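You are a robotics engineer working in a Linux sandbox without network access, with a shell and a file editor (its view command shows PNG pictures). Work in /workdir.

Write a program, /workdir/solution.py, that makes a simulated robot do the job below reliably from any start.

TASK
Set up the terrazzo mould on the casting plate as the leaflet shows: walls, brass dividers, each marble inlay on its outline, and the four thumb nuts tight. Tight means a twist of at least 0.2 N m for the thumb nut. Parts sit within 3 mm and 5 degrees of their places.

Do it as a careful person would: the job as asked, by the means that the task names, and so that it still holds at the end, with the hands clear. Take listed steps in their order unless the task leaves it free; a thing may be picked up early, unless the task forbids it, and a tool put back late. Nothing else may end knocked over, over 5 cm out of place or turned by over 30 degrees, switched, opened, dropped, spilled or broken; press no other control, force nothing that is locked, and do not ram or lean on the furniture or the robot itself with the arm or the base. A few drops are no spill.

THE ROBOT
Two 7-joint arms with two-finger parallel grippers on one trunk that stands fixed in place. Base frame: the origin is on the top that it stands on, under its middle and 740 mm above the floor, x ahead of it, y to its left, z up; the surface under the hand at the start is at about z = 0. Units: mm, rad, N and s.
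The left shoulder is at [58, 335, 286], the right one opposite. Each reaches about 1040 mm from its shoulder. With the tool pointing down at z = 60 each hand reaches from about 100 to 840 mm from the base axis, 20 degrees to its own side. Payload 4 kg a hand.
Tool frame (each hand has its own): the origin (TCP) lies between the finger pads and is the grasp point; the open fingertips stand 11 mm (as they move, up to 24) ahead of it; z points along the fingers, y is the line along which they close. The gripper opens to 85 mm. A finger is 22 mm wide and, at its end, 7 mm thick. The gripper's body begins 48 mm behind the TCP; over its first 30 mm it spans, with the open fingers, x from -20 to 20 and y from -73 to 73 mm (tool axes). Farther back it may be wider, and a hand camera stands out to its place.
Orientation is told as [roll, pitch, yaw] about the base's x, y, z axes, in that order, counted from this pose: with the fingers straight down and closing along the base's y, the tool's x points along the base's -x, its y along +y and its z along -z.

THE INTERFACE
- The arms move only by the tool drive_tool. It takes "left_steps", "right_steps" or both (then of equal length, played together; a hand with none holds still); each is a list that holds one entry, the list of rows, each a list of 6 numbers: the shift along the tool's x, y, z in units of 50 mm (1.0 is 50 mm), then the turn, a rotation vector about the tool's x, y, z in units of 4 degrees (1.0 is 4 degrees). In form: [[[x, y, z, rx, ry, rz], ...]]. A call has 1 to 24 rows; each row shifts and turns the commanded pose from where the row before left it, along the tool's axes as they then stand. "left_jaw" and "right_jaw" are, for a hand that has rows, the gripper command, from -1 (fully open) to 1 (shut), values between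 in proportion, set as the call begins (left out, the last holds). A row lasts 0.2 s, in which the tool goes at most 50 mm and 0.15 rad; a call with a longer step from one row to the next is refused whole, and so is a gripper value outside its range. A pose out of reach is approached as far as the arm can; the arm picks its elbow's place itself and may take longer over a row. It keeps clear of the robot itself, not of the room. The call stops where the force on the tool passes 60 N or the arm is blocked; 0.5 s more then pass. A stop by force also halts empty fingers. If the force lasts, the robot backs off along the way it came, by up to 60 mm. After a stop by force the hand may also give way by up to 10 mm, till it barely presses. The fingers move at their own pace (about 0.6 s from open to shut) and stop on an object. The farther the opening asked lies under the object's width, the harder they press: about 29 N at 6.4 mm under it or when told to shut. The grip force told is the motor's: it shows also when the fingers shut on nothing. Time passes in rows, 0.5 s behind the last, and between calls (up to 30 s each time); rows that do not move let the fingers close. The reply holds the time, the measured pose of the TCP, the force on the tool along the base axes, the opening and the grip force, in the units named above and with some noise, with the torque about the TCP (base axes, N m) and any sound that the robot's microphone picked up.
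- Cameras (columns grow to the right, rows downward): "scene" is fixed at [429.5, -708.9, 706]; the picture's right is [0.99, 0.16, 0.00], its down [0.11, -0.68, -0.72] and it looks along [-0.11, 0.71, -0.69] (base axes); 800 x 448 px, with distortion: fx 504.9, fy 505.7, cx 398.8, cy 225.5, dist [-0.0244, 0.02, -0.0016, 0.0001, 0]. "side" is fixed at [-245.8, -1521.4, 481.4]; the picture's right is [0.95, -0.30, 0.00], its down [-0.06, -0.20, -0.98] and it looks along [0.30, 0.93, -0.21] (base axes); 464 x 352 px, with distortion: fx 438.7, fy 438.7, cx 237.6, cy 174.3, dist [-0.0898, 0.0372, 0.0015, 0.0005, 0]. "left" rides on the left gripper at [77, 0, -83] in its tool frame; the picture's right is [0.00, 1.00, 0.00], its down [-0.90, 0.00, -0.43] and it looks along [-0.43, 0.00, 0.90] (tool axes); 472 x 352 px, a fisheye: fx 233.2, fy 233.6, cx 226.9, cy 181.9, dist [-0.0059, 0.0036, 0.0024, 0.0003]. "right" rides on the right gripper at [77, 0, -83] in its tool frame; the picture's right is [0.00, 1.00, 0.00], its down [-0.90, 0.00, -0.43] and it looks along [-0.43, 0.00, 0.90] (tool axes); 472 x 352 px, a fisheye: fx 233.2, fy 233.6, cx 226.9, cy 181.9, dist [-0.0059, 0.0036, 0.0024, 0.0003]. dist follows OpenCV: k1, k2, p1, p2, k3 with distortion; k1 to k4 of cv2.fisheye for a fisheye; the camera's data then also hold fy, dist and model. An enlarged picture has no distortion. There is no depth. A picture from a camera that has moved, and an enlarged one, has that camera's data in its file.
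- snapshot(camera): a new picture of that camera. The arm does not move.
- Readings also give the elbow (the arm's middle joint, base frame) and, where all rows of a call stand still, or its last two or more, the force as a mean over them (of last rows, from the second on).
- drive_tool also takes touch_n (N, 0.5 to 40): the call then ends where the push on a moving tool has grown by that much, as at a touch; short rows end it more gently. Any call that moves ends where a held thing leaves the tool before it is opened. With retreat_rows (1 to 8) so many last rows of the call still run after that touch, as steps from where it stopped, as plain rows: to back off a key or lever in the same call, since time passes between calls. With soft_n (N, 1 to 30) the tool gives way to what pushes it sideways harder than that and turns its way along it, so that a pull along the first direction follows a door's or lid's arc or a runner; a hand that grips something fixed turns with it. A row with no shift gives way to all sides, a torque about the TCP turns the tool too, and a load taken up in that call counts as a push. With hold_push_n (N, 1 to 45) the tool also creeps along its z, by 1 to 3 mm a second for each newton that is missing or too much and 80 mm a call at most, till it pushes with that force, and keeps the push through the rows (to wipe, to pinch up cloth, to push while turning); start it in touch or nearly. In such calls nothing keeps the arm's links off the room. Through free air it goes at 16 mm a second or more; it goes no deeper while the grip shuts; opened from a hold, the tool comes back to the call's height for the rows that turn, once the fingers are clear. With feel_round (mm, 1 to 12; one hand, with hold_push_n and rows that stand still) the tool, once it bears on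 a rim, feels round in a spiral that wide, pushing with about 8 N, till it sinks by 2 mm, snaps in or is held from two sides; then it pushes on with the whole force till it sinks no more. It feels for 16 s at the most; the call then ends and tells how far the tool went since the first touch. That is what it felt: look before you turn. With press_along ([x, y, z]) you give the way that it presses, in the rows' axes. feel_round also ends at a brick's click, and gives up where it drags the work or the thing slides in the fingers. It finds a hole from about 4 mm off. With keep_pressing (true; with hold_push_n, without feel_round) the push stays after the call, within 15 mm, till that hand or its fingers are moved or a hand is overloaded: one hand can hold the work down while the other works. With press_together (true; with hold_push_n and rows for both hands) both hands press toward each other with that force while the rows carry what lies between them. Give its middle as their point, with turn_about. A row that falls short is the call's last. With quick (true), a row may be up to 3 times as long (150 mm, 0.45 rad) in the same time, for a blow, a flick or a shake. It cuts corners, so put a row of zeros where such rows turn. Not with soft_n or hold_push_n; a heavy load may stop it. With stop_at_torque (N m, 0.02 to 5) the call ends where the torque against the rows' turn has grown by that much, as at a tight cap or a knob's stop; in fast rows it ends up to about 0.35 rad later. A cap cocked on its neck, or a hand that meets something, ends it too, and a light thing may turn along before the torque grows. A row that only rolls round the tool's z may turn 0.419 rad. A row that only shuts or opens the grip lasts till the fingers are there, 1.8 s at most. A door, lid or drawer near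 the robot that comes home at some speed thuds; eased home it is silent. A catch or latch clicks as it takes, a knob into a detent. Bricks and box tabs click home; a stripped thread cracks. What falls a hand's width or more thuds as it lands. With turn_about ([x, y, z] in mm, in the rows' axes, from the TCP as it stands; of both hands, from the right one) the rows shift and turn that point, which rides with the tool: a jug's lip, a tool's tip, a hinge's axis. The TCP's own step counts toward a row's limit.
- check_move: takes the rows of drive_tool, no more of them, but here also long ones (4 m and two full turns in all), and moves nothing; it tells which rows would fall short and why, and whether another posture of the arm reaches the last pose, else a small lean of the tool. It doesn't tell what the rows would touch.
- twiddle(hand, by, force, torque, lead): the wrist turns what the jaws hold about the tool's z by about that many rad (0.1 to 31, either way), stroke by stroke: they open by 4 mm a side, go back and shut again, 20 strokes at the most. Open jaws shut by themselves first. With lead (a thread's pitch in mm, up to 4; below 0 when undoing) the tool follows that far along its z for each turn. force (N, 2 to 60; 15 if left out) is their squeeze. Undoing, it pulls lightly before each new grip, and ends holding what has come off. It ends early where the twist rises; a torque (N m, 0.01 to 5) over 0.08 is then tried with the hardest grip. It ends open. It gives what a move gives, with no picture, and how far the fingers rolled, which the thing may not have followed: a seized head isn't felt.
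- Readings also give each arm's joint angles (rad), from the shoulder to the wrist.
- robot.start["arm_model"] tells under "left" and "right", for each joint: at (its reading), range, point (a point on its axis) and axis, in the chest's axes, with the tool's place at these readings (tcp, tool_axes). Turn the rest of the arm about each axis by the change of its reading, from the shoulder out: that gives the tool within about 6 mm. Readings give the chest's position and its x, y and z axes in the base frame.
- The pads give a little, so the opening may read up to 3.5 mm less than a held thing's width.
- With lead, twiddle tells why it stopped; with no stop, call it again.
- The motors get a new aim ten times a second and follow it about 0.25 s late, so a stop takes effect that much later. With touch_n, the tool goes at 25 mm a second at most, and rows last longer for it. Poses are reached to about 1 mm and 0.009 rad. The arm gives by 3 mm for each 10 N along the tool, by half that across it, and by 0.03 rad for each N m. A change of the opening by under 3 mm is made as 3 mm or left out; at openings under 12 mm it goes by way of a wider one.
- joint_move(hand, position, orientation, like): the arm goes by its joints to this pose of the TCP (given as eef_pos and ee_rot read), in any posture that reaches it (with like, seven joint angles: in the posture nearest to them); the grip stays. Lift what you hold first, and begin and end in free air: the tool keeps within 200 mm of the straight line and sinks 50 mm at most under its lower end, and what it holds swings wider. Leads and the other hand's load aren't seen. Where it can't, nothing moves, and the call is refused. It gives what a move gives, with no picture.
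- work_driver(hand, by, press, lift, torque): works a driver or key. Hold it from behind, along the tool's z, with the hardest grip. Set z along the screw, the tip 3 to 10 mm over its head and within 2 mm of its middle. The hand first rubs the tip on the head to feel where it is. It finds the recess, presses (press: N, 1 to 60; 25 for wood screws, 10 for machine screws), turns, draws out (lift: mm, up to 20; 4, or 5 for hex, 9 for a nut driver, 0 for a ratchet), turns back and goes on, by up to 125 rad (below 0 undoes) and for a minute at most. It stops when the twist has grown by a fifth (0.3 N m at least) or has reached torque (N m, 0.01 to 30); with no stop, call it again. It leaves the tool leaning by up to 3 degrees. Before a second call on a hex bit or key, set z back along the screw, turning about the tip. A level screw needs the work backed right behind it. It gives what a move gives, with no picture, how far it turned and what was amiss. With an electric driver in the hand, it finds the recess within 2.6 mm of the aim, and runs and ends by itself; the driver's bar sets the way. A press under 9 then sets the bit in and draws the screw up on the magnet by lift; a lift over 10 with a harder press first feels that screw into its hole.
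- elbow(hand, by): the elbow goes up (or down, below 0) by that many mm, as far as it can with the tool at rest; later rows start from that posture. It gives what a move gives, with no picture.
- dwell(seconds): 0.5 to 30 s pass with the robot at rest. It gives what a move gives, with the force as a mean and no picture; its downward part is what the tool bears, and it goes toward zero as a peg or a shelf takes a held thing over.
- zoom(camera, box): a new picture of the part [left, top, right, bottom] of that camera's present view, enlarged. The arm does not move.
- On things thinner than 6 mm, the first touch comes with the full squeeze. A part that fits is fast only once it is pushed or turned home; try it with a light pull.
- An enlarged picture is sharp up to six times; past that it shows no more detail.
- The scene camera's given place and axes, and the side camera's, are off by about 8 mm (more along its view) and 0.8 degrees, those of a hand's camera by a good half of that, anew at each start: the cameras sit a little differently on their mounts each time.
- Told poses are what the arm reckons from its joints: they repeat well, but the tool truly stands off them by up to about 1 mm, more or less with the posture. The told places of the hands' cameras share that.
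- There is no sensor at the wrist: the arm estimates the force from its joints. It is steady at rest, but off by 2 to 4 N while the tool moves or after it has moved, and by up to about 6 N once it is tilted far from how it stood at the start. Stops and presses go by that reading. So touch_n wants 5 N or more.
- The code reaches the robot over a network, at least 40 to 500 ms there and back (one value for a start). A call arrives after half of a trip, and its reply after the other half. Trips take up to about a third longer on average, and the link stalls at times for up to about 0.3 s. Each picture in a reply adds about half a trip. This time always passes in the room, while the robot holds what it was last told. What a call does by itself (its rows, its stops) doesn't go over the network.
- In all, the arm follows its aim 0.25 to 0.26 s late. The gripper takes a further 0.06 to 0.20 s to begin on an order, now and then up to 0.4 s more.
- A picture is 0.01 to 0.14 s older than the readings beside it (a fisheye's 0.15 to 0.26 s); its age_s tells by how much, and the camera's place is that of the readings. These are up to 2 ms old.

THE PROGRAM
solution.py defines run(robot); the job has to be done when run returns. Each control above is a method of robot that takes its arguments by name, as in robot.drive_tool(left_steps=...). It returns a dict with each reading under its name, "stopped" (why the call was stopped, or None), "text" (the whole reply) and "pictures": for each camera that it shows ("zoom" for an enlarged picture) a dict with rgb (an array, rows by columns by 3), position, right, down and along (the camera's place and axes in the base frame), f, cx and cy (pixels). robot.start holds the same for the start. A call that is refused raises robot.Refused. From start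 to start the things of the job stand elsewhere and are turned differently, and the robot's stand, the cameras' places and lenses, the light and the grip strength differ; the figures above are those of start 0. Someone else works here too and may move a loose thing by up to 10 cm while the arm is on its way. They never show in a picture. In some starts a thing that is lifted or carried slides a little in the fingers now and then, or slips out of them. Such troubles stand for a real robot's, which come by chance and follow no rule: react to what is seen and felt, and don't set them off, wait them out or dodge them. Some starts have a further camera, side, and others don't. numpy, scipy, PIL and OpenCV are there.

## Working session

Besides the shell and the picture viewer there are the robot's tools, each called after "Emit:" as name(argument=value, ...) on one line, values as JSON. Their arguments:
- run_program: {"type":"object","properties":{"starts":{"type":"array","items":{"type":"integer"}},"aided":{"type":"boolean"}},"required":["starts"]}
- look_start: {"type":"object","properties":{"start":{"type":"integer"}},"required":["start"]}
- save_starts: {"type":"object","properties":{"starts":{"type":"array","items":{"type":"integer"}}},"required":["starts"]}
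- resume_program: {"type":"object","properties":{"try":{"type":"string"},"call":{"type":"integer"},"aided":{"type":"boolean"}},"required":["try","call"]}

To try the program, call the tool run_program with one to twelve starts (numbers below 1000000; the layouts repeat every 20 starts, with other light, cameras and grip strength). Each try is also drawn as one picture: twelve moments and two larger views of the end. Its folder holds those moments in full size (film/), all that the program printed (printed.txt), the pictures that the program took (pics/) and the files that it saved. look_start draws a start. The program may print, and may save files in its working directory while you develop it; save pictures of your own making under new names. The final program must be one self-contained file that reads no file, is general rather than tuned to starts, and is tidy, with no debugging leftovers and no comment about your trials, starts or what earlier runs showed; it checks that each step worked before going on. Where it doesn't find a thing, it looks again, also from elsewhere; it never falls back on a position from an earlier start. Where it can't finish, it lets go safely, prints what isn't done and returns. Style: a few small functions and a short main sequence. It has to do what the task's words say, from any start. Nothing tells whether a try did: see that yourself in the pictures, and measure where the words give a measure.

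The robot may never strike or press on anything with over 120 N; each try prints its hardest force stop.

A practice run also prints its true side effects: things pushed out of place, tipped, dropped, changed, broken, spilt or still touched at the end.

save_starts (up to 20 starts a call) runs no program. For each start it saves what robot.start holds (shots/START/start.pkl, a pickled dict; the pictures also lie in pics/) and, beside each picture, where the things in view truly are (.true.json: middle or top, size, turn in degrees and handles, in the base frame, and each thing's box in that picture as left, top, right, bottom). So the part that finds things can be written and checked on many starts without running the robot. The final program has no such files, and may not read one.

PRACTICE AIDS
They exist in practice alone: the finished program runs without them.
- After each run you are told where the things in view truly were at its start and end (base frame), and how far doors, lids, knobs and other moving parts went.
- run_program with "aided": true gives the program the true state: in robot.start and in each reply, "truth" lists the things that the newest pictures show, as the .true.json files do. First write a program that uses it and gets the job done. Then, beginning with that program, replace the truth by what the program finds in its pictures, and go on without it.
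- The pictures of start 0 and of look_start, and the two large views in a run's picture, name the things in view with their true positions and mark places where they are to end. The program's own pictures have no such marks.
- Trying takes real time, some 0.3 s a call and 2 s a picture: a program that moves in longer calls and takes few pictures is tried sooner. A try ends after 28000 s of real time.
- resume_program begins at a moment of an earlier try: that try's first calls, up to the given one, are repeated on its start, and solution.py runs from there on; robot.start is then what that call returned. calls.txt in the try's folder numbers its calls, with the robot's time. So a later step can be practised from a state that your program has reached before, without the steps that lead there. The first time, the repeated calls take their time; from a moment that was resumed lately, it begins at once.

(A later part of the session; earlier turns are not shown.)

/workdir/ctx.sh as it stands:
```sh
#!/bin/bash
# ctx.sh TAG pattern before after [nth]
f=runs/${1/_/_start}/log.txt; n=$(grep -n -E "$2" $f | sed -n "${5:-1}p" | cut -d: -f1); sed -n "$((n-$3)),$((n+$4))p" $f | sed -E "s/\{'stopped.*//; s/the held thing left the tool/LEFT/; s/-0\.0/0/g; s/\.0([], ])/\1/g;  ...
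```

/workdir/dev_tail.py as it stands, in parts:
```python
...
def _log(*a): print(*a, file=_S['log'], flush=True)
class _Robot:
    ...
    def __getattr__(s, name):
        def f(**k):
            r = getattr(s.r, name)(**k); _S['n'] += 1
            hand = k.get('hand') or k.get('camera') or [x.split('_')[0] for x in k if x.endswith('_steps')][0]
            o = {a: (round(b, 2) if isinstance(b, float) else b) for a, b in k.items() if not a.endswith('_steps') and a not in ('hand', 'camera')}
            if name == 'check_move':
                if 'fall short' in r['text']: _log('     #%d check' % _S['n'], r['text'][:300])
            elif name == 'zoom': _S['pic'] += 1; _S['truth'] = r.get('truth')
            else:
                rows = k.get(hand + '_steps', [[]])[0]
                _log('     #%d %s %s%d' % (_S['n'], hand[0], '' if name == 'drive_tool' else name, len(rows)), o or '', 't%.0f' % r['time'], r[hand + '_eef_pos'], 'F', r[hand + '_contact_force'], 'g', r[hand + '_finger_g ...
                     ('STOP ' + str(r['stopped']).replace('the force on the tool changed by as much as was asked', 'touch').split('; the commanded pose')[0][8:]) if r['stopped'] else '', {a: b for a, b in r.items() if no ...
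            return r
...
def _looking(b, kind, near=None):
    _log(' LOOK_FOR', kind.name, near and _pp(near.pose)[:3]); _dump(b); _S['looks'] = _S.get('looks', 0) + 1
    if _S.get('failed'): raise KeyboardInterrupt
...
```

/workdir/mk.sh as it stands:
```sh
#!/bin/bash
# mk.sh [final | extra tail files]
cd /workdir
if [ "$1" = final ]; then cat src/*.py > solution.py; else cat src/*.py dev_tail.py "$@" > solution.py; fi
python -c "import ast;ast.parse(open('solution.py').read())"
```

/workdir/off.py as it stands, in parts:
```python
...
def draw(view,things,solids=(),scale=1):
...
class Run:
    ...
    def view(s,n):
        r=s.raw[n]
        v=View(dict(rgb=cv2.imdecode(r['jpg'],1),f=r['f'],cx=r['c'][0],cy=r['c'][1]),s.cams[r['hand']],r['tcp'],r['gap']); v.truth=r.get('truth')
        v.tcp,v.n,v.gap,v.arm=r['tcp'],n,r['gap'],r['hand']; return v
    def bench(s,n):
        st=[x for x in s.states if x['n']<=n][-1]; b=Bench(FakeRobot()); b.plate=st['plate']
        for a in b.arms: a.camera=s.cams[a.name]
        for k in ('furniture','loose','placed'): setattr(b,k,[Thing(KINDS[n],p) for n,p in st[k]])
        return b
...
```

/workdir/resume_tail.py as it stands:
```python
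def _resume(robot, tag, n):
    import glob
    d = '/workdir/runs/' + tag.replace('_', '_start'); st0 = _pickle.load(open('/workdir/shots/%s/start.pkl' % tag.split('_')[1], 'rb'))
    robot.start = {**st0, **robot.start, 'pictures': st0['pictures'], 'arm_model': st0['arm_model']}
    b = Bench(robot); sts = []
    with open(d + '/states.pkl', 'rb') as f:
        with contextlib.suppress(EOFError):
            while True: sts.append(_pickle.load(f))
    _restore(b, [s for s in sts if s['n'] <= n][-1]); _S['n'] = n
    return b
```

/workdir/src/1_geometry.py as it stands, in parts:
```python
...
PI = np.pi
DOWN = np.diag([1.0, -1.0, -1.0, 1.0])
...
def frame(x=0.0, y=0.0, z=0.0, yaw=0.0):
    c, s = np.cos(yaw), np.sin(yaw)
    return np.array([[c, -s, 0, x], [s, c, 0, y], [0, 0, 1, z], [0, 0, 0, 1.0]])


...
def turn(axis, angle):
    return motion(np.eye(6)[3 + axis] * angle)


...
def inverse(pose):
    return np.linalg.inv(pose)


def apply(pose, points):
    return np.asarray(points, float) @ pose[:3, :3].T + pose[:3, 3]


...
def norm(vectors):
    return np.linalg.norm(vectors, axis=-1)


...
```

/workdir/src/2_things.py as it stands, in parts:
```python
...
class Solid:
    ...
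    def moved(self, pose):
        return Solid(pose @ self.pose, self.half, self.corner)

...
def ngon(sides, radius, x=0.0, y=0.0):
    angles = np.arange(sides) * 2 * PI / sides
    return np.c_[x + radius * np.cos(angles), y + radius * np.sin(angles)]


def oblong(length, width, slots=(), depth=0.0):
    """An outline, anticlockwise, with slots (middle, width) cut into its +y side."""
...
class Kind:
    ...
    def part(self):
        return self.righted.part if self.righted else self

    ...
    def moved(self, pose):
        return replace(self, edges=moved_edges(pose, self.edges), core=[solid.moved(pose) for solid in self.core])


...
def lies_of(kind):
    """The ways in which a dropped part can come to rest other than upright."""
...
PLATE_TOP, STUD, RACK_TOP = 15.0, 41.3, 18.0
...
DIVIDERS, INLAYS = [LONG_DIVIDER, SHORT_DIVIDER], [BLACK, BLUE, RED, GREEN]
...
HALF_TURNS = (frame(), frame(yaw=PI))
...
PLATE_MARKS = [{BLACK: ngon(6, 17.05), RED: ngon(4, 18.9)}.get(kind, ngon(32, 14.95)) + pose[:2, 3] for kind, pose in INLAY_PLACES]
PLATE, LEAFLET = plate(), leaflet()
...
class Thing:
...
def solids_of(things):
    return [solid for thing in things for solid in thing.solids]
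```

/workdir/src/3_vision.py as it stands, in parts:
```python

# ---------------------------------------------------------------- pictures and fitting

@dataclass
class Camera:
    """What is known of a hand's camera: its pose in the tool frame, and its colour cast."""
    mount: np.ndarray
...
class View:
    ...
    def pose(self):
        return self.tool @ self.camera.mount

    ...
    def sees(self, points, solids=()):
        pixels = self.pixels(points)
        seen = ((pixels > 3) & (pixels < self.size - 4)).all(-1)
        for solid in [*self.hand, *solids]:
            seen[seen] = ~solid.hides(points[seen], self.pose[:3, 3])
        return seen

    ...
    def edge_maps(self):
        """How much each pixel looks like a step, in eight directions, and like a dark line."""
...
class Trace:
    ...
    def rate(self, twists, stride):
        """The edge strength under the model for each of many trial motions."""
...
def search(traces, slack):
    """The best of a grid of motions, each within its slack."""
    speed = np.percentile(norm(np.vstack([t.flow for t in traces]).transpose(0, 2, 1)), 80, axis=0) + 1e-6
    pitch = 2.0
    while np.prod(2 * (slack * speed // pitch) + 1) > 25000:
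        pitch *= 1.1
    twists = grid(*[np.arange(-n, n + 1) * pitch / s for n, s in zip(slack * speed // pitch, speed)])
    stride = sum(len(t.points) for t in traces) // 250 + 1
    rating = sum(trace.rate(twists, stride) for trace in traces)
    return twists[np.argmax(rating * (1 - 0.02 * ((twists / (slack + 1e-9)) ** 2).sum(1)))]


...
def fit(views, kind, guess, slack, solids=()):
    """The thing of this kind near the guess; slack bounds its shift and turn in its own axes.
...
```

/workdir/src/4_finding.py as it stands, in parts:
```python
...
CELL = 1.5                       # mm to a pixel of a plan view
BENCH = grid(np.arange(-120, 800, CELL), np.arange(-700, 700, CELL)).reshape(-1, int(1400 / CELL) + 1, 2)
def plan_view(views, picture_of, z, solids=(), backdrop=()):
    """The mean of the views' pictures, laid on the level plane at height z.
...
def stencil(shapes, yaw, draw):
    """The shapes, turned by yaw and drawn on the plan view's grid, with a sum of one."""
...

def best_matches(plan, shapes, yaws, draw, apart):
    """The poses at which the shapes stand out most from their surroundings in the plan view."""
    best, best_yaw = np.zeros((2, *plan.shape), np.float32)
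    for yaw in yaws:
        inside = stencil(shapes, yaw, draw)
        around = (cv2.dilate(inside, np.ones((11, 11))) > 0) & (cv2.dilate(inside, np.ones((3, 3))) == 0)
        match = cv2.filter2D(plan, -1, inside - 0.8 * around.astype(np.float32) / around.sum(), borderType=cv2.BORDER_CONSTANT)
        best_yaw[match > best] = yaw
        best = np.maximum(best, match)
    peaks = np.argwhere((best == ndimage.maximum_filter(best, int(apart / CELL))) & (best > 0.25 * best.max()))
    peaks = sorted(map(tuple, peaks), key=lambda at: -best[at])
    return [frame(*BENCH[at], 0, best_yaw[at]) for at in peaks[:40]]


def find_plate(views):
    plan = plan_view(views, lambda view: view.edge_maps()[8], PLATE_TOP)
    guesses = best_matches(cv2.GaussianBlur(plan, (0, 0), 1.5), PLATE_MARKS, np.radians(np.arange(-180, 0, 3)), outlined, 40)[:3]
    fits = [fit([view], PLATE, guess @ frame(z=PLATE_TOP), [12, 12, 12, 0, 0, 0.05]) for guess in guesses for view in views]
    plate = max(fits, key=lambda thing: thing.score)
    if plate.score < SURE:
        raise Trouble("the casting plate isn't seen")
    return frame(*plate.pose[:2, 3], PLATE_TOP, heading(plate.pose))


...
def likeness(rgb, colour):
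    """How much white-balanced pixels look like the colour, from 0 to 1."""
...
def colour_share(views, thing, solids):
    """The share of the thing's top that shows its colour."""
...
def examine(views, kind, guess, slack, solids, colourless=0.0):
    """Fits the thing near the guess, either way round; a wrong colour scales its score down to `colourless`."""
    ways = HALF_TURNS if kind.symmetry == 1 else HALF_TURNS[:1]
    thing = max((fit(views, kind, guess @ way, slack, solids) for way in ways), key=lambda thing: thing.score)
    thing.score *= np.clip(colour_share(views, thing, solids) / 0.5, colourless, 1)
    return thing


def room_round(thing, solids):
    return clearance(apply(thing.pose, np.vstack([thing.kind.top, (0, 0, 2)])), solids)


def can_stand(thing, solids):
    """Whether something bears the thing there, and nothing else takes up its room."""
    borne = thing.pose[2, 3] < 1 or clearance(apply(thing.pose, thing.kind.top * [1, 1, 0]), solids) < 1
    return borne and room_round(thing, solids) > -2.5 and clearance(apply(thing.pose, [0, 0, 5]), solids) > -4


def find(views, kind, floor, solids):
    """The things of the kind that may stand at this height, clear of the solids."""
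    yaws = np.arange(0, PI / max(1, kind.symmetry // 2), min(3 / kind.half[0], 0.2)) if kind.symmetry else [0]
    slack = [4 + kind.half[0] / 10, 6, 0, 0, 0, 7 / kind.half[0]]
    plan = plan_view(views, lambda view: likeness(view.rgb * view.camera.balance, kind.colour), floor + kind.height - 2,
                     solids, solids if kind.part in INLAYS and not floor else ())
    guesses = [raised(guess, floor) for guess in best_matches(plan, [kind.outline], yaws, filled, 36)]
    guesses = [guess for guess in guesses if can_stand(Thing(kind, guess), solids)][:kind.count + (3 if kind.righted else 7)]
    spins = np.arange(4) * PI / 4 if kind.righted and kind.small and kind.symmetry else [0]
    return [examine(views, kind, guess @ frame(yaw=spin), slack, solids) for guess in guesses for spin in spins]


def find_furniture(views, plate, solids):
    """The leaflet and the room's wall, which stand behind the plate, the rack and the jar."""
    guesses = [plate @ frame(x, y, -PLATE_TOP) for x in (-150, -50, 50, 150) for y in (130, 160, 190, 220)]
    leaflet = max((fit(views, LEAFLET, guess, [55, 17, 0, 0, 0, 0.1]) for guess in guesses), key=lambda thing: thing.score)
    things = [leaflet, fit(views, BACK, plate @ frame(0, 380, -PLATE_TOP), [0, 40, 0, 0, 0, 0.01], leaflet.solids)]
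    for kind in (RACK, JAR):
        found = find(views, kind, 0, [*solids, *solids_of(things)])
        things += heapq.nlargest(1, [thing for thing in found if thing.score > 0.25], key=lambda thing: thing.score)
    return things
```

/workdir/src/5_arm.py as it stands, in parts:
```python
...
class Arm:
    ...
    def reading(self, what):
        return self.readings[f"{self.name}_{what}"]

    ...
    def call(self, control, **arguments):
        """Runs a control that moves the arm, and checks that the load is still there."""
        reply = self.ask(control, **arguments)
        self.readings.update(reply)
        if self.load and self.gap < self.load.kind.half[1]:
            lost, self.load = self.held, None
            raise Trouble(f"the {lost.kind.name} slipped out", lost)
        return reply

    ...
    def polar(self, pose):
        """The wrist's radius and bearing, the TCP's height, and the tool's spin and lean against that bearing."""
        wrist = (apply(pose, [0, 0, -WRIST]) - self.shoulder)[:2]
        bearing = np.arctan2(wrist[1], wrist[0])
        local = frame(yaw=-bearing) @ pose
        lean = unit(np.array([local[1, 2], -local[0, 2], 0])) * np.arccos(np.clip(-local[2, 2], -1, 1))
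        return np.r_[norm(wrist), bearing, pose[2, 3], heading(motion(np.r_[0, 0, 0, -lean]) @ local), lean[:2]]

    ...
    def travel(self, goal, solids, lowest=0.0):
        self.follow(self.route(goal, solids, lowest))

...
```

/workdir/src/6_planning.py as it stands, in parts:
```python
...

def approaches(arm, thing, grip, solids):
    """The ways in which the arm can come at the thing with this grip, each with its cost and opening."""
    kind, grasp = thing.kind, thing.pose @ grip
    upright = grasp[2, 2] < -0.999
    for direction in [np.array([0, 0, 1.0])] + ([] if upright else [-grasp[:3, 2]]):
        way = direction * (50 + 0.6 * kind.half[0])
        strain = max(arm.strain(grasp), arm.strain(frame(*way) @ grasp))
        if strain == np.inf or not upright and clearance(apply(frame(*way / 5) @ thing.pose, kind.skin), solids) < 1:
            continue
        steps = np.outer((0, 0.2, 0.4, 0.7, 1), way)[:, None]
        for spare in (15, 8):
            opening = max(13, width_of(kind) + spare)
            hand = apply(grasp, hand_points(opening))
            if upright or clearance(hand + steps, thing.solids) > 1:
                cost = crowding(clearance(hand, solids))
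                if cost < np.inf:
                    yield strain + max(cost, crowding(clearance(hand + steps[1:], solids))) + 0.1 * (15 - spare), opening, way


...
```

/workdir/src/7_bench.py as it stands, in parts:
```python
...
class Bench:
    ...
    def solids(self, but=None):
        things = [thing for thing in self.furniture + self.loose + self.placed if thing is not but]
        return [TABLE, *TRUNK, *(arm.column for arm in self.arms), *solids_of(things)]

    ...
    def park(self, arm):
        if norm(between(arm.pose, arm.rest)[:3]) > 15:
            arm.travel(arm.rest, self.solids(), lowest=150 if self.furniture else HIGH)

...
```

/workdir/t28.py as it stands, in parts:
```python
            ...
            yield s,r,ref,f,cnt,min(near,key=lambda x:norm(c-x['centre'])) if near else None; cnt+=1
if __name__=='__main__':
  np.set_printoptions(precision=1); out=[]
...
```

```bash
cd /workdir && wc -l runs/017_start18/calls.txt; sed -n '150,155p' runs/017_start18/calls.txt | cut -c1-200; grep -h -o -E "joint [0-9] at its end" runs/01[2-7]*/log.txt | sort | uniq -c;  grep -l -E "joint [0-9] at its end" runs/01[2-7]*/log.txt; grep -h -E "check .*fall short" runs/01[3-7]*/log.txt | cut -c1-330 | head -8; grep -n -E "^ +#1(3[0-9]|4[0-9]) [lr] " runs/017_start18/log.txt | cut -c1-110
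```

```text
297 runs/017_start18/calls.txt
150 320.2 s drive_tool
151 320.3 s check_move
152 321.5 s drive_tool
153 327.0 s drive_tool
154 328.4 s drive_tool
155 328.8 s check_move
     10 joint 1 at its end
      2 joint 4 at its end
runs/017_start18/log.txt
runs/017_start9/log.txt
     #665 check right hand would fall short: row 1, 2, 3, 4, 5, 6, 7, 8, 9, 10, 11, 12 (row 1: the arm would meet the other arm; short by 30.0 mm and 0.07 rad; another posture of the arm reaches the last pose)
     #666 check right hand would fall short: row 4, 5, 6, 7, 8, 9, 10, 11, 12, 13, 14, 15, 16, 17, 18 (row 4: the arm would meet the other arm; short by 14.0 mm and 0.105 rad; another posture of the arm reaches the last pose)
     #667 check right hand would fall short: row 2, 3, 4, 5, 6, 7, 8, 9, 10, 11, 12, 13 (row 2: the arm would meet the other arm; short by 35.0 mm and 0.0 rad; another posture of the arm reaches the last pose)
     #668 check right hand would fall short: row 2, 3, 4, 5, 6, 7, 8, 9, 10, 11, 12, 13, 14 (row 2: the arm would meet the other arm; short by 35.0 mm and 0.0 rad; another posture of the arm reaches the last pose)
     #669 check right hand would fall short: row 2, 3, 4, 5, 6, 7, 8, 9, 10, 11, 12, 13, 14, 15 (row 2: the arm would meet the other arm; short by 35.0 mm and 0.0 rad; another posture of the arm reaches the last pose)
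     #670 check right hand would fall short: row 2, 3, 4, 5, 6, 7, 8, 9, 10, 11, 12, 13, 14, 15, 16 (row 2: the arm would meet the other arm; short by 35.0 mm and 0.0 rad; another posture of the arm reaches the last pose)
     #671 check right hand would fall short: row 2, 3, 4, 5, 6, 7, 8, 9, 10, 11, 12, 13, 14, 15, 16, 17 (row 2: the arm would meet the other arm; short by 35.0 mm and 0.0 rad; another posture of the arm reaches the last pose)
     #672 check right hand would fall short: row 1, 2, 3, 4, 5, 6, 7, 8, 9, 10, 11, 12, 13 (row 1: the arm would meet the other arm; short by 5.0 mm and 0.087 rad; another posture of the arm reaches the last pose)
154:     #130 l 2  t281 [529.8, 125.8, 176.2] F [0.2, -0.4, 0.9] g 50.4    
163:     #133 l 1 {'left_jaw': 0.08} t283 [530.0, 125.8, 176.0] F [0.2, -0.3, 0.8] g 39.2    
164:     #134 l 5  t285 [529.7, 126.4, 60.4] F [-0.7, 0.8, 1.7] g 39.2    
166:     #136 l 2  t286 [530.1, 125.0, 60.2] F [0.6, -0.7, 1.4] g 39.2    
167:     #137 l 2  t287 [530.3, 126.4, 60.2] F [0.2, -0.3, 2.1] g 39.2    
168:     #138 l 2  t288 [530.0, 125.2, 60.4] F [1.2, 0.1, 1.9] g 39.2    
170:     #139 l 10 {'touch_n': 11.2} t290 [530.1, 125.5, 33.6] F [-0.5, -0.2, 1.8] g 39.2    
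171:     #140 l 2  t291 [529.9, 125.4, 33.5] F [-1.1, 0.0, 1.1] g 39.2    
173:     #141 l 1 {'left_jaw': 1.0} t292 [529.8, 125.5, 33.4] F [-1.4, -0.1, 0.8] g 24.1    
175:     #143 l 5  t294 [530.6, 125.2, 60.8] F [0.3, 0.5, -0.8] g 24.1    
177:     #144 l 24  t297 [336.0, 210.1, 86.0] F [0.0, -1.3, 1.2] g 0.0   STOP in row 9 (left hand): the held t
180:     #145 l 6  t298 [336.1, 209.9, 115.2] F [0.4, 0.5, 0.9] g 0.0    
182:     #146 l 4  t300 [286.4, 209.9, 124.7] F [-0.2, 0.4, 1.0] g 0.0    
183:     #147 l 1 {'left_jaw': -1.0} t301 [286.5, 209.9, 124.6] F [-0.2, 0.3, 1.0] g 85.3    
```

```bash
cd /workdir && grep -l "meet the other arm" runs/01[2-7]*/log.txt; W=200 ./ctx.sh 017_9 "joint 1 at" 8 1; W=160 ./ctx.sh 017_9 "meet the other" 8 0; grep -E "^ +#[0-9]+ r " runs/017_start18/log.txt | head -60 | awk '{print $1,$3,$5,$6,$7}' | tr '\n' ' ' | cut -c1-1500
```

```text
runs/013_start15/log.txt
runs/013_start18/log.txt
#1 18 [110.3, -629.9, 320.1] #14 12 [379.3, -479.5, 320.6] #17 10 [340.1, -240.3, 320.1] #20 10 [400.2, 0.2, 320.6] #23 24 [438.8, -115.6, 320.2] #24 17 [444.8, -164.2, 199.8] #25 2 [444.9, -164.2, 200.0] #27 9 [395.3, -163.5, 120.6] #28 2 [396.0, -163.2, 120.3] #30 8 [392.2, -126.2, 200.1] #31 2 [392.2, -124.9, 200.0] #33 15 [406.5, -150.7, 199.7] #34 2 [406.6, -150.8, 199.7] #36 8 [375.8, -128.7, 120.0] #37 2 [376.1, -127.8, 120.0] #39 9 [400.4, -87.2, 200.3] #40 2 [399.7, -86.0, 200.2] #42 24 [218.6, -610.2, 322.3] #43 6 [107.8, -628.3, 322.4] #67 1 -0.18} t151 [108.2, #68 24 [495.9, -286.3, 229.5] #69 15 [371.5, 75.5, 178.9] #70 2 [370.3, 75.0, 175.8] #73 1 0.08} t163 [370.3, #74 5 [370.9, 74.3, 60.4] #76 2 [371.3, 75.4, 60.5] #77 10 11.2} t168 [371.1, #78 2 [371.2, 75.1, 33.9] #79 1 1.0} t170 [371.1, #81 5 [371.2, 75.1, 60.9] #82 24 [353.2, -60.2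, 110.1] #83 18 [315.4, -150.4, 110.7] #84 2 [314.5, -150.0, 111.3] #86 2 [315.0, -151.0, 94.9] #88 2 [315.2, -150.2, 94.6] #89 10 7.0} t188 [315.0, #90 20 7.0} t193 [315.2, #91 1 0.35} t194 [315.2, #92 9 [315.6, -150.0, 103.7] #94 23 [110.6, -630.6, 320.6] #152 1 -0.18} t322 [111.1, #153 24 [399.7, -112.2, 152.7] #154 11 [357.9, -43.6, 136.7] #160 24 [188.9, -618.9, 299.6] #161 5 [108.0, -628.7, 319.4] #184 1 -0.18} t370 [108.2, #185 24 [498.1, -243.0, 200.8] #186 18 [447.8, -32.9, 168.2] #189 24 [205.1, -625.5, 298.1] #190 6 [109.0, -629.1, 320.0] #200 1 -0.18} t409 [109.4, #201 24 [484.0, -212.6, 196.5] #202 16 [427.4, -32.5, sed: invalid option -- '8'
Usage: sed [OPTION]... {script-only-if-no-other-script} [input-file]...

  -n, --quiet, --silent
                 suppress automatic printing of pattern space
      --debug
                 annotate program execution
  -e script, --expression=script
                 add the script to the commands to be executed
  -f script-file, --file=script-file
                 add the contents of script-file to the commands to be executed
  --follow-symlinks
                 follow symlinks when processing in place
  -i[SUFFIX], --in-place[=SUFFIX]
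                 edit files in place (makes backup if SUFFIX supplied)
  -l N, --line-length=N
                 specify the desired line-wrap length for the 'l' command
  --posix
                 disable all GNU extensions.
  -E, -r, --regexp-extended
                 use extended regular expressions in the script
                 (for portability use POSIX -E).
  -s, --separate
                 consider files as separate rather than as a single,
                 continuous long stream.
      --sandbox
                 operate in sandbox mode (disable e/r/w commands).
  -u, --unbuffered
                 load minimal amounts of data from the input files and flush
                 the output buffers more often
  -z, --null-data
                 separate lines by NUL characters
      --help     display this help and exit
      --version  output version information and exit

If no -e, --expression, -f, or --file option is given, then the first
non-option argument is taken as the sed script to interpret.  All
remaining arguments are names of input files; if no input files are
specified, then the standard input is read.

GNU sed home page: <https://www.gnu.org/software/sed/>.
General help using GNU software: <https://www.gnu.org/gethelp/>.
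sed: invalid option -- '8'
Usage: sed [OPTION]... {script-only-if-no-other-script} [input-file]...

  -n, --quiet, --silent
                 suppress automatic printing of pattern space
      --debug
                 annotate program execution
  -e script, --expression=script
                 add the script to the commands to be executed
  -f script-file, --file=script-file
                 add the contents of script-file to the commands to be executed
  --follow-symlinks
                 follow symlinks when processing in place
  -i[SUFFIX], --in-place[=SUFFIX]
                 edit files in place (makes backup if SUFFIX supplied)
  -l N, --line-length=N
                 specify the desired line-wrap length for the 'l' command
  --posix
                 disable all GNU extensions.
  -E, -r, --regexp-extended
                 use extended regular expressions in the script
                 (for portability use POSIX -E).
  -s, --separate
                 consider files as separate rather than as a single,
                 continuous long stream.
      --sandbox
                 operate in sandbox mode (disable e/r/w commands).
  -u, --unbuffered
                 load minimal amounts of data from the input files and flush
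                 the output buffers more often
  -z, --null-data
                 separate lines by NUL characters
      --help     display this help and exit
      --version  output version information and exit

If no -e, --expression, -f, or --file option is given, then the first
non-option argument is taken as the sed script to interpret.  All
remaining arguments are names of input files; if no input files are
specified, then the standard input is read.

GNU sed home page: <https://www.gnu.org/software/sed/>.
General help using GNU software: <https://www.gnu.org/gethelp/>.
```

```bash
cd /workdir && python - <<'E'
import re
s=open('dev_tail.py').read()
s=s.replace("'g', r[hand + '_finger_gap'], (","'g', r[hand + '_finger_gap'], 'J', ' '.join('%.1f' % a for a in r[hand + '_joint angles']), (")
open('dev_tail.py','w').write(s)
E
cat > exp_tail.py <<'E'
def _main(robot):
    b = _resume(robot, '017_18', 150); l, r = b.arms
    _log(l.reading('joint angles'), r.reading('joint angles'), l.reading('elbow'), r.reading('elbow'))
    for a, sense in ((r, 1), (l, -1)):
        j = list(a.reading('joint angles'))
        like = [sense * a.polar(a.pose)[1], 0.2, 0, j[3], 0, j[5], j[6]]
        rep = a.call('joint_move', hand=a.name, position=a.reading('eef_pos'), orientation=a.reading('ee_rot'), like=[float(x) for x in like])
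        _log(rep['text'][:200])
    for k in range(3):
        for p in (frame(175, 95, 100, 1.9), frame(448, -33, 170, 0.3), frame(340, -240, 320, -1.5), frame(250, -250, 60, 2.5)):
            with contextlib.suppress(Trouble): r.travel(p @ DOWN, b.solids(), 150)
            with contextlib.suppress(Trouble): b.park(r)
E
./mk.sh resume_tail.py exp_tail.py
```

```text
(no output)
```

Emit:
resume_program(try="017_start18", call=150)

```text
start 18: the program ran to its end; ended at 448 s after 32 calls; force stops 0; side effects: none; picture: runs/018_start18/film.png
truly, at the start (base frame, mm): side wall middle [371.0, 76.0, 14.0], turned 178.0 degrees; end wall middle [219.0, 208.0, 14.0], turned 100.0 degrees; side wall middle [458.0, 155.0, 14.0], turned -175.0 degrees; end wall middle [514.0, 252.0, 14.0], turned 2.0 degrees; long divider middle [332.0, -335.0, 12.0], turned -3.0 degrees; short divider middle [385.0, -420.0, 18.0], turned 0.0 degrees; short divider middle [385.0, -460.0, 18.0], turned 0.0 degrees; short divider middle [385.0, -500.0, 18.0], turned 0.0 degrees; round inlay middle [220.0, -419.0, 12.0], turned 97.0 degrees; round inlay middle [179.0, -237.0, 12.0], turned 176.0 degrees; square inlay middle [156.0, -152.0, 12.0], turned -3.0 degrees; square inlay middle [259.0, -158.0, 12.0], turned 26.0 degrees; round inlay middle [509.0, -329.0, 12.0], turned 83.0 degrees; round inlay middle [178.0, -330.0, 12.0], turned 177.0 degrees; hexagon inlay middle [175.0, 95.0, 12.0], turned 49.0 degrees; hexagon inlay middle [153.0, 21.0, 12.0], turned 71.0 degrees
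truly, at the end (base frame, mm): side wall middle [315.0, -150.0, 29.0], turned -90.0 degrees; end wall middle [219.0, 208.0, 14.0], turned 100.0 degrees; side wall middle [402.0, 140.0, 12.0], turned -179.0 degrees; end wall middle [514.0, 252.0, 14.0], turned 2.0 degrees; long divider middle [332.0, -335.0, 12.0], turned -3.0 degrees; short divider middle [385.0, -420.0, 18.0], turned 0.0 degrees; short divider middle [385.0, -460.0, 18.0], turned 0.0 degrees; short divider middle [385.0, -500.0, 18.0], turned 0.0 degrees; round inlay middle [220.0, -419.0, 12.0], turned 97.0 degrees; round inlay middle [179.0, -237.0, 12.0], turned 176.0 degrees; square inlay middle [156.0, -152.0, 12.0], turned -3.0 degrees; square inlay middle [259.0, -158.0, 12.0], turned 26.0 degrees; round inlay middle [509.0, -329.0, 12.0], turned 83.0 degrees; round inlay middle [178.0, -330.0, 12.0], turned 177.0 degrees; hexagon inlay middle [175.0, 95.0, 12.0], turned 49.0 degrees; hexagon inlay middle [153.0, 21.0, 12.0], turned 71.0 degrees
```

```bash
cd /workdir && sed -E "s/F \[[^]]*\] g [0-9.]* //; s/, / /g" runs/018_start18/log.txt | cut -c1-190
```

```text
[-0.848 -0.014 0.55 1.829 0.01 1.328 -0.168] [0.206 -0.264 1.351 1.847 0.265 1.36 -0.489] [54.0 332.0 707.0] [-39.2 -361.1 693.7]
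     #151 r joint_move0 {'position': [111.4 -630.5 320.4] 'orientation': [0.0 0.002 1.573] 'like': [-1.4011039019754206 0.2 0.0 1.847 0.0 1.36 -0.489]} t325 [111.5 -630.2 320.6] J -1.0 -0.0 
time: 324.6
left_eef_pos: [112.3 630.6 320.4]
left_ee_rot: [-0.004 -0.004 -1.579]
left_contact_force: [0.1 -0.9 2.1]
left_torque: [0.16 0.13 0.06]
left_finger_gap: 85.3
left_gripper_force: 0.0
     #152 l joint_move0 {'position': [112.3 630.6 320.4] 'orientation': [-0.004 -0.004 -1.579] 'like': [-1.395148175160022 0.2 0.0 1.829 0.0 1.328 -0.168]} t327 [112.3 630.6 320.4] J -0.8 -0
time: 326.7
left_eef_pos: [112.3 630.6 320.4]
left_ee_rot: [-0.004 -0.004 -1.579]
left_contact_force: [0.0 -0.8 2.0]
left_torque: [0.16 0.12 0.07]
left_finger_gap: 85.3
left_gripper_force: 0.0
     #153 r 24  t332 [388.0 -89.8 193.2] J 0.2 0.4 -0.5 1.8 0.2 1.0 0.2    
     #154 r 13  t336 [174.0 94.9 101.6] J 0.9 0.7 -0.7 1.8 0.6 0.9 0.1    
     #155 r 24  t341 [374.8 -489.2 259.0] J -0.5 0.2 -0.0 1.8 -0.0 1.1 0.1    
     #156 r 13  t344 [113.6 -630.5 316.8] J -1.0 -0.0 0.4 1.8 -0.0 1.3 -0.2    
     #157 r 24  t350 [492.0 -167.7 189.1] J 0.1 0.5 -0.3 1.6 0.2 1.1 -0.5    
     #158 r 6  t352 [448.1 -33.6 168.1] J 0.4 0.6 -0.4 1.6 0.2 1.0 -0.6    
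     #159 r 24  t358 [207.2 -626.6 298.4] J -0.9 0.1 0.3 1.8 -0.0 1.3 -0.2    
     #160 r 6  t360 [110.3 -629.6 320.4] J -1.0 -0.0 0.4 1.8 0.0 1.3 -0.2    
     #161 r 16  t364 [338.6 -239.7 318.9] J -0.1 -0.0 -0.4 1.8 -0.0 1.3 -1.8    
     #162 r 16  t368 [109.7 -629.8 320.2] J -0.9 -0.0 0.5 1.8 0.0 1.3 -0.2    
  !! the arm has no clear way call 162
     #163 r 24  t373 [390.4 -91.5 192.9] J 0.2 0.4 -0.6 1.8 0.3 1.0 0.1    
     #164 r 13  t377 [178.1 94.8 100.0] J 0.9 0.7 -0.7 1.8 0.6 0.8 0.1    
     #165 r 24  t383 [383.3 -475.3 255.6] J -0.5 0.2 -0.1 1.8 0.0 1.1 0.1    
     #166 r 14  t387 [109.7 -630.6 319.0] J -1.0 -0.0 0.4 1.8 0.0 1.3 -0.2    
     #167 r 24  t392 [493.0 -166.2 190.8] J 0.1 0.5 -0.3 1.6 0.2 1.1 -0.5    
     #168 r 6  t394 [448.0 -32.3 169.7] J 0.4 0.6 -0.4 1.6 0.2 1.0 -0.6    
     #169 r 24  t400 [207.7 -627.0 298.3] J -0.9 0.1 0.3 1.8 -0.0 1.3 -0.1    
     #170 r 6  t401 [111.6 -630.6 319.2] J -1.0 -0.0 0.4 1.8 0.0 1.3 -0.2    
     #171 r 16  t405 [339.7 -240.4 321.5] J -0.1 -0.0 -0.4 1.8 -0.0 1.3 -1.8    
     #172 r 16  t409 [110.3 -630.1 321.0] J -0.9 -0.0 0.5 1.8 0.0 1.3 -0.2    
  !! the arm has no clear way call 172
     #173 r 24  t414 [388.9 -90.9 192.7] J 0.3 0.4 -0.4 1.8 0.2 1.0 0.2    
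     #174 r 13  t418 [176.4 94.8 98.7] J 0.9 0.7 -0.6 1.8 0.5 0.8 0.1    
     #175 r 24  t423 [380.9 -475.4 256.2] J -0.4 0.2 0.0 1.9 -0.0 1.1 0.1    
     #176 r 14  t427 [107.7 -629.9 317.6] J -0.9 -0.0 0.5 1.8 0.0 1.3 -0.2    
     #177 r 24  t432 [492.5 -167.0 190.6] J 0.2 0.5 -0.2 1.6 0.1 1.1 -0.4    
     #178 r 6  t434 [447.2 -32.4 170.0] J 0.5 0.6 -0.3 1.6 0.2 1.0 -0.5    
     #179 r 24  t439 [206.6 -626.2 297.3] J -0.8 0.1 0.4 1.8 -0.0 1.3 -0.1    
     #180 r 6  t441 [110.0 -629.9 319.0] J -0.9 -0.0 0.5 1.8 0.0 1.3 -0.2    
     #181 r 16  t445 [340.4 -241.0 319.5] J -0.1 -0.0 -0.3 1.8 -0.0 1.3 -1.8    
     #182 r 16  t448 [109.4 -629.7 320.3] J -0.8 -0.0 0.6 1.8 0.0 1.3 -0.2    
  !! the arm has no clear way call 182
END real 103 cpu 1 calls 182 pics 0
```

```bash
cd /workdir && cat > t60.py <<'E'
# list drop cases: views of the first search_near and the truth of the lost part
exec(open('/workdir/off.py').read())
import re
def cases(tag):
    r=Run(tag); L=open(r.dir+'/log.txt').read().split('\n'); out=[]; last=0
    for i,l in enumerate(L):
        m=re.match(r'\s+#(\d+)',l)
        if m: last=int(m.group(1))
        if l.startswith('DROP') or 'slipped out' in l:
            for j in range(i,min(i+30,len(L))):
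                if 'LOOK_FOR' in L[j]: break
            else: continue
            name=re.match(r' LOOK_FOR ([a-z ]+?) \[',L[j]).group(1); p=np.array(eval(L[j][L[j].index('['):]))
            ns=[]
            for l2 in L[j+1:]:
                if l2.startswith(('  approach','PUT',' LOOK','  !!')): break
                m=re.match(r'  found %s (\[[0-9, ]*\])'%name,l2)
                if m: ns.append(eval(m.group(1)))
            out.append((name,p,ns,last))
    return r,out
def truth_of(r,b,name,ns):
    key=name if 'wall' in name or 'div' in name else ' '.join(name.split()[1:]); known=[apply(t.pose,[0,0,t.kind.half[2]]) for t in b.loose+b.placed]
    T={tuple(x['centre']):x for n in ns for x in (r.raw[n]['truth'] or []) if x['name']==key}
    return [x for c,x in T.items() if min(norm(np.array(known)-c))>6]
if __name__=='__main__':
  for tag in sys.argv[1:]:
    r,C=cases(tag)
    for name,p,ns,n0 in C:
        if not ns: continue
        b=r.bench(ns[0][0]); print(tag,name,p.round(),ns[:3],len(ns),[(x['centre'],x['yaw'],x['tilt']) for x in truth_of(r,b,name,sum(ns,[]))])
E
python t60.py 017_0 017_1 017_2 017_3 017_4 017_6 017_9 017_18 2>&1 | sed -E 's/\.0([],) ])/\1/g; s/, / /g; s/\. +/ /g' | cut -c1-200
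```

```text
017_0 long divider [384 1 72.] [[242 243] [246 247] [250 251]] 5 [([384 -1 27] 90 0)]
017_1 short divider [ 407 -298 96.] [[224 225]] 1 [([459 -319 12] 47 99)]
017_2 long divider [ 414 -332 101.] [[220 221] [224 225] [228 229]] 7 [([418 -382 29] -54 81)]
017_3 blue round inlay [348 -61 73.] [[367 368] [371 372] [375 376]] 12 [([352 -81 27] 168 0)]
017_3 red square inlay [ 276 -319 49.] [[543 544]] 1 [([210 -297 12] -46 180)]
017_3 thumb nut [251 157 71.] [[999 1000]] 1 []
017_4 side wall [448 -50 86.] [[112 113] [116 117] [120 121]] 5 [([460 -53 27] 122 90)]
017_6 end wall [480 134 84.] [[146 147] [150 151] [154 155]] 6 [([479 167 24] -82 69)]
017_9 end wall [ 405 -247 87.] [[147 148] [151 152] [155 156]] 5 [([399 -241 36] -27 97)]
017_18 side wall [337 210 53.] [[148 149]] 1 [([402 140 12] -179 90)]
017_18 side wall [391 55 154.] [[231 232]] 1 [([409 33 25] 65 92)]
017_18 side wall [406 16 126.] [[253 254]] 1 [([455 30 26] 55 93)]
017_18 side wall [ 456 -151 78.] [[290 291] [294 295]] 2 [([342 -101 52] 16 93)]
```

```bash
cd /workdir && cp -r src old/src_$(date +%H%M) && python - <<'E'
def sub(f,a,b):
    s=open(f).read(); assert s.count(a)==1,(f,a,s.count(a)); open(f,'w').write(s.replace(a,b))
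sub('src/3_vision.py','''    """The best of a grid of motions, each within its slack."""''','''    """The best motion within the slack, from a grid; a coarse grid is refined round its best nodes."""''')
sub('src/3_vision.py','''    rating = sum(trace.rate(twists, stride) for trace in traces)
    return twists[np.argmax(rating * (1 - 0.02 * ((twists / (slack + 1e-9)) ** 2).sum(1)))]
''','''    while True:
        rating = sum(trace.rate(twists, stride) for trace in traces) * (1 - 0.02 * ((twists / (slack + 1e-9)) ** 2).sum(1))
        if pitch < 3:
            return twists[np.argmax(rating)]
        pitch /= 1.4
        twists = np.clip(twists[np.argsort(-rating)[:100], None] + SCATTER * pitch / speed, -slack, slack).reshape(-1, 6)
''')
sub('src/3_vision.py','''# ---------------------------------------------------------------- pictures and fitting
''','''# ---------------------------------------------------------------- pictures and fitting

SCATTER = np.random.default_rng(0).uniform(-1, 1, (100, 60, 6)) * np.linspace(0, 1, 60)[:, None] ** 0.3

''')
s=open('src/4_finding.py').read()
a=s.index('def best_matches'); b=s.index('def find_plate')
s=s[:a]+'''def best_matches(plans, shapes, yaws, draw, apart):
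    """The poses at which the shapes stand out most from their surroundings; `plans` maps heights to plan views."""
    window, = ndimage.find_objects((sum(plans.values()) > 0).astype(int)) or [np.s_[:1, :1]]
    cells = BENCH[window]
    best, height, best_yaw = np.zeros((3, *cells.shape[:2]), np.float32)
    for yaw in yaws:
        inside = stencil(shapes, yaw, draw)
        around = (cv2.dilate(inside, np.ones((11, 11))) > 0) & (cv2.dilate(inside, np.ones((3, 3))) == 0)
        for z, plan in plans.items():
            match = cv2.filter2D(plan[window], -1, inside - 0.8 * around.astype(np.float32) / around.sum(), borderType=cv2.BORDER_CONSTANT)
            height[match > best], best_yaw[match > best] = z, yaw
            best = np.maximum(best, match)
    peaks = np.argwhere((best == ndimage.maximum_filter(best, int(apart / CELL))) & (best > 0.25 * best.max()))
    peaks = sorted(map(tuple, peaks), key=lambda at: -best[at])
    return [frame(*cells[at], height[at], best_yaw[at]) for at in peaks[:40]]


'''+s[b:]
s=s.replace('''    plan = plan_view(views, lambda view: view.edge_maps()[8], PLATE_TOP)
    guesses = best_matches(cv2.GaussianBlur(plan, (0, 0), 1.5), PLATE_MARKS, np.radians(np.arange(-180, 0, 3)), outlined, 40)[:3]
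    fits = [fit([view], PLATE, guess @ frame(z=PLATE_TOP), [12, 12, 12, 0, 0, 0.05]) for guess in guesses for view in views]
''','''    plan = cv2.GaussianBlur(plan_view(views, lambda view: view.edge_maps()[8], PLATE_TOP), (0, 0), 1.5)
    guesses = best_matches({PLATE_TOP: plan}, PLATE_MARKS, np.radians(np.arange(-180, 0, 3)), outlined, 40)[:3]
    fits = [fit([view], PLATE, guess, [12, 12, 12, 0, 0, 0.05]) for guess in guesses for view in views]
''')
a=s.index('def find(views'); b=s.index('def find_furniture')
s=s[:a]+'''def colour_plan(views, kind, z, solids, backdrop):
    return plan_view(views, lambda view: likeness(view.rgb * view.camera.balance, kind.colour), z, solids, backdrop)


def yaws_of(kind):
    return np.arange(0, PI / max(1, kind.symmetry // 2), min(3 / kind.half[0], 0.2)) if kind.symmetry else [0]


def spins_of(kind):
    """The turns to try for a small fallen part, whose colour patch doesn't tell how it is turned."""
    return [frame(yaw=k * PI / 4) for k in range(4 if kind.righted and kind.small and kind.symmetry else 1)]


def find(views, kind, floor, solids):
    """The things of the kind that may stand level at this height, clear of the solids."""
    slack = [4 + kind.half[0] / 10, 6, 0, 0, 0, 7 / kind.half[0]]
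    plan = colour_plan(views, kind, floor + kind.height - 2, solids, solids if kind.part in INLAYS and not floor else ())
    guesses = best_matches({floor: plan}, [kind.outline], yaws_of(kind), filled, 36)
    guesses = [guess for guess in guesses if can_stand(Thing(kind, guess), solids)][:kind.count + (3 if kind.righted else 7)]
    return [examine(views, kind, guess @ spin, slack, solids) for guess in guesses for spin in spins_of(kind)]


def fit_freely(views, kind, guess, share, solids):
    """Fits a thing that may lean any way; `share` scales the slack."""
    middle, tilt = frame(z=kind.half[2]), min(0.42, 16 / kind.half[0])
    slack = share * np.array([5 + kind.half[0] / 10, 7, 8, 0.42, tilt, tilt / 2 + 0.2 * kind.small])
    seen = fit(views, kind.moved(inverse(middle)), guess @ middle, slack, solids)
    return Thing(kind, seen.pose @ inverse(middle), seen.score)


def find_leaning(views, part, solids, backdrop):
    """The ways in which the part may lie on or against other things; it takes views from several sides."""
    plans = {z: colour_plan(views, part, z, solids, backdrop) for z in range(10, 75, 10)}
    shape, yaws = (ngon(16, 13), [0]) if part.small else (oblong(2 * part.half[0], 20), yaws_of(part))
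    found = []
    for spot, kind in itertools.product(best_matches(plans, [shape], yaws, filled, 36)[:3], [part] + lies_of(part)):
        rolls = [turn(0, roll) for roll in ((0,) if kind.righted or kind.small else (0, 0.8, -0.8))]
        for spin, way, roll in itertools.product(spins_of(kind), HALF_TURNS[:1 + (kind.symmetry == 1)], rolls):
            guess = spot @ spin @ way @ roll @ frame(z=-kind.half[2] - 0.5 * kind.half[2] * kind.small)
            found.append(fit_freely(views, kind, guess, 1, solids))
    found = [fit_freely(views, thing.kind, thing.pose, 0.5, solids) for thing in heapq.nlargest(8, found, key=lambda thing: thing.score)]
    for thing in found:
        thing.score *= min(1, colour_share(views, thing, solids) / 0.5)
    return found


'''+s[b:]
open('src/4_finding.py','w').write(s)
E
cat > t61.py <<'E'
exec(open('/workdir/t60.py').read().split("if __name__")[0])
tiles=[]
for arg in sys.argv[1:]:
    tag,*sel=arg.split(':'); r,C=cases(tag)
    for i,(name,p,ns,n0) in enumerate(C):
        if not ns or sel and str(i) not in sel[0].split(','): continue
        ns=sum(ns[:3],[]) if len(ns[0])<3 else ns[0]; b=r.bench(ns[0]); V=[r.view(n) for n in ns]; k=KINDS[name]; t0=time.time()
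        alike=solids_of([t for t in b.furniture+b.loose+b.placed if t.kind.colour==k.colour])
        F=sorted(find_leaning(V,k,b.solids(),alike),key=lambda t:-t.score)
        print(tag,i,name,len(V),'views %.0fs'%(time.time()-t0),[(x['centre'],x['yaw'],x['tilt']) for x in truth_of(r,b,name,ns)])
        for t in F[:4]:
            up=t.pose@t.kind.rest
            print('    ',NAME[t.kind],'%.2f'%t.score,apply(t.pose,[0,0,t.kind.half[2]]).round(),'rpy',pp(t.pose)[3:].round(),'tilt %.0f'%np.degrees(np.arccos(up[2,2])),'room %.1f'%room_round(t,b.solids()))
        if F:
            v=max(V,key=lambda v:v.sees(apply(F[0].pose,F[0].kind.top),b.solids()).sum()); tiles.append(draw(v,F[:1],b.solids()))
cv2.imwrite('v/a.png',np.vstack([np.hstack([cv2.resize(t,(440,440)) for t in (tiles+[tiles[0]*0]*4)[i:i+4]]) for i in range(0,len(tiles),4)]))
E
python t61.py 017_0 017_1 017_2 017_3 017_4 017_6 017_9 017_18 2>&1 | sed -E 's/\.0([],) ])/\1/g; s/, / /g; s/\. +/ /g' | cut -c1-200
```

```text
017_0 0 long divider 6 views 11s [([384 -1 27] 90 0)]
     long divider 0.86 [385 -1 27.] rpy [-6 -0 90.] tilt 6 room 2.0
     long divider 0.80 [390 -1 27.] rpy [-32 -0 90.] tilt 32 room 3.1
     long divider 0.75 [381 -1 20.] rpy [10 -0 90.] tilt 10 room -5.1
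     long divider/0 0.58 [455 -0 44.] rpy [-9 -0 90.] tilt 99 room 1.4
017_1 0 short divider 2 views 3s [([459 -319 12] 47 99)]
     short divider 0.78 [ 459 -317 16.] rpy [-72 10 46.] tilt 73 room 4.2
     short divider/0 0.75 [ 459 -319 13.] rpy [  11 -9 -133.] tilt 79 room -0.2
     short divider/0 0.57 [ 459 -321 11.] rpy [-12 3 49.] tilt 102 room -4.7
     short divider 0.55 [ 459 -321 8.] rpy [48 0 50.] tilt 48 room -2.5
017_2 0 long divider 6 views 11s [([418 -382 29] -54 81)]
     long divider/0 0.82 [ 418 -383 29.] rpy [  9 13 -54.] tilt 81 room 2.7
     long divider 0.77 [ 418 -383 29.] rpy [ 79 -13 126.] tilt 79 room 2.9
     long divider 0.54 [ 451 -426 21.] rpy [ 78 -10 127.] tilt 78 room 3.8
     long divider/0 0.54 [ 452 -428 18.] rpy [ 10 11 -54.] tilt 80 room -0.0
017_3 0 blue round inlay 6 views 4s [([352 -81 27] 168 0)]
     blue round inlay 0.92 [352 -81 26.] rpy [ 1 -1 -0.] tilt 1 room 0.9
     blue round inlay/0 0.47 [350 -82 26.] rpy [ 10 2 138.] tilt 92 room 0.6
     blue round inlay/0 0.47 [352 -83 20.] rpy [16 5 68.] tilt 95 room -4.7
     blue round inlay/0 0.45 [352 -79 23.] rpy [-16 -1 -6.] tilt 89 room -1.9
017_3 1 red square inlay 2 views 1s [([210 -297 12] -46 180)]
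     red square inlay 0.40 [ 205 -295 11.] rpy [-3 1 9.] tilt 3 room 0.7
017_3 2 thumb nut 2 views 3s []
     thumb nut 0.89 [252 159 9.] rpy [ 7 -2 -0.] tilt 8 room 1.7
     thumb nut/1 0.87 [250 159 12.] rpy [  4 -52 -29.] tilt 7 room 4.0
     thumb nut/1 0.79 [251 160 12.] rpy [  6 -46 -72.] tilt 13 room 3.5
     thumb nut/1 0.79 [255 159 15.] rpy [ -14 -36 -161.] tilt 24 room 5.3
017_4 0 side wall 6 views 14s [([460 -53 27] 122 90)]
     side wall/1 0.89 [ 508 -133 26.] rpy [ -8 0 -58.] tilt 98 room 0.6
     side wall/1 0.86 [ 509 -132 26.] rpy [ -1 -0 122.] tilt 91 room 1.2
     side wall/1 0.86 [ 541 -186 27.] rpy [ -7 0 -58.] tilt 97 room -12.0
     side wall/1 0.79 [ 514 -144 26.] rpy [ -7 0 -58.] tilt 97 room -3.2
017_6 0 end wall 6 views 6s [([479 167 24] -82 69)]
     end wall 0.91 [479 165 24.] rpy [-67 -13 -83.] tilt 68 room 4.3
     end wall/1 0.91 [479 165 24.] rpy [ 23 -13 -83.] tilt 68 room 6.3
     end wall/1 0.90 [479 165 24.] rpy [-22 13 98.] tilt 111 room 6.2
     end wall 0.76 [479 165 24.] rpy [67 13 97.] tilt 68 room 4.3
017_9 0 end wall 6 views 6s [([399 -241 36] -27 97)]
     end wall/1 0.86 [ 399 -241 36.] rpy [ -5 13 153.] tilt 95 room 9.6
     end wall 0.84 [ 399 -241 36.] rpy [-96 14 153.] tilt 96 room 6.2
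     end wall/1 0.83 [ 399 -241 37.] rpy [  5 -13 -27.] tilt 85 room 9.9
     end wall/0 0.79 [ 399 -241 37.] rpy [ -5 14 153.] tilt 85 room 10.0
017_18 0 side wall 2 views 7s [([402 140 12] -179 90)]
     side wall/1 0.80 [285 137 11.] rpy [0 0 0.] tilt 90 room 1.1
     side wall/1 0.75 [291 137 11.] rpy [  -0 1 -179.] tilt 90 room 1.3
     side wall/1 0.72 [343 138 11.] rpy [-0 0 0.] tilt 90 room 1.5
     side wall/1 0.72 [343 138 11.] rpy [  -0 -0 -180.] tilt 90 room 1.4
017_18 1 side wall 2 views 8s [([409 33 25] 65 92)]
     side wall/1 0.93 [407 32 26.] rpy [ 5 5 65.] tilt 85 room 16.1
     side wall/1 0.86 [417 54 23.] rpy [  -5 -5 -115.] tilt 95 room 12.6
     side wall/1 0.75 [437 93 20.] rpy [-4 5 65.] tilt 94 room 10.4
     side wall/0 0.42 [448 119 18.] rpy [  -2 -5 -115.] tilt 88 room 8.4
017_18 2 side wall 2 views 7s [([455 30 26] 55 93)]
     side wall/1 0.95 [441 7 31.] rpy [  15 -5 -125.] tilt 75 room 6.7
     side wall/1 0.95 [455 27 29.] rpy [  15 -5 -125.] tilt 75 room 11.8
     side wall/1 0.95 [435 2 32.] rpy [-5 5 55.] tilt 95 room 6.6
     side wall/1 0.94 [459 34 29.] rpy [-15 5 55.] tilt 105 room 17.6
017_18 3 side wall 4 views 11s [([342 -101 52] 16 93)]
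     side wall/1 0.74 [ 342 -102 53.] rpy [ 2 10 16.] tilt 88 room 13.8
     side wall/1 0.62 [ 254 -127 69.] rpy [ 3 10 17.] tilt 88 room 26.6
     side wall/1 0.59 [ 251 -129 71.] rpy [  -3 -11 -163.] tilt 93 room 25.8
     side wall/1 0.54 [ 196 -145 80.] rpy [ 2 10 16.] tilt 88 room 27.0
```

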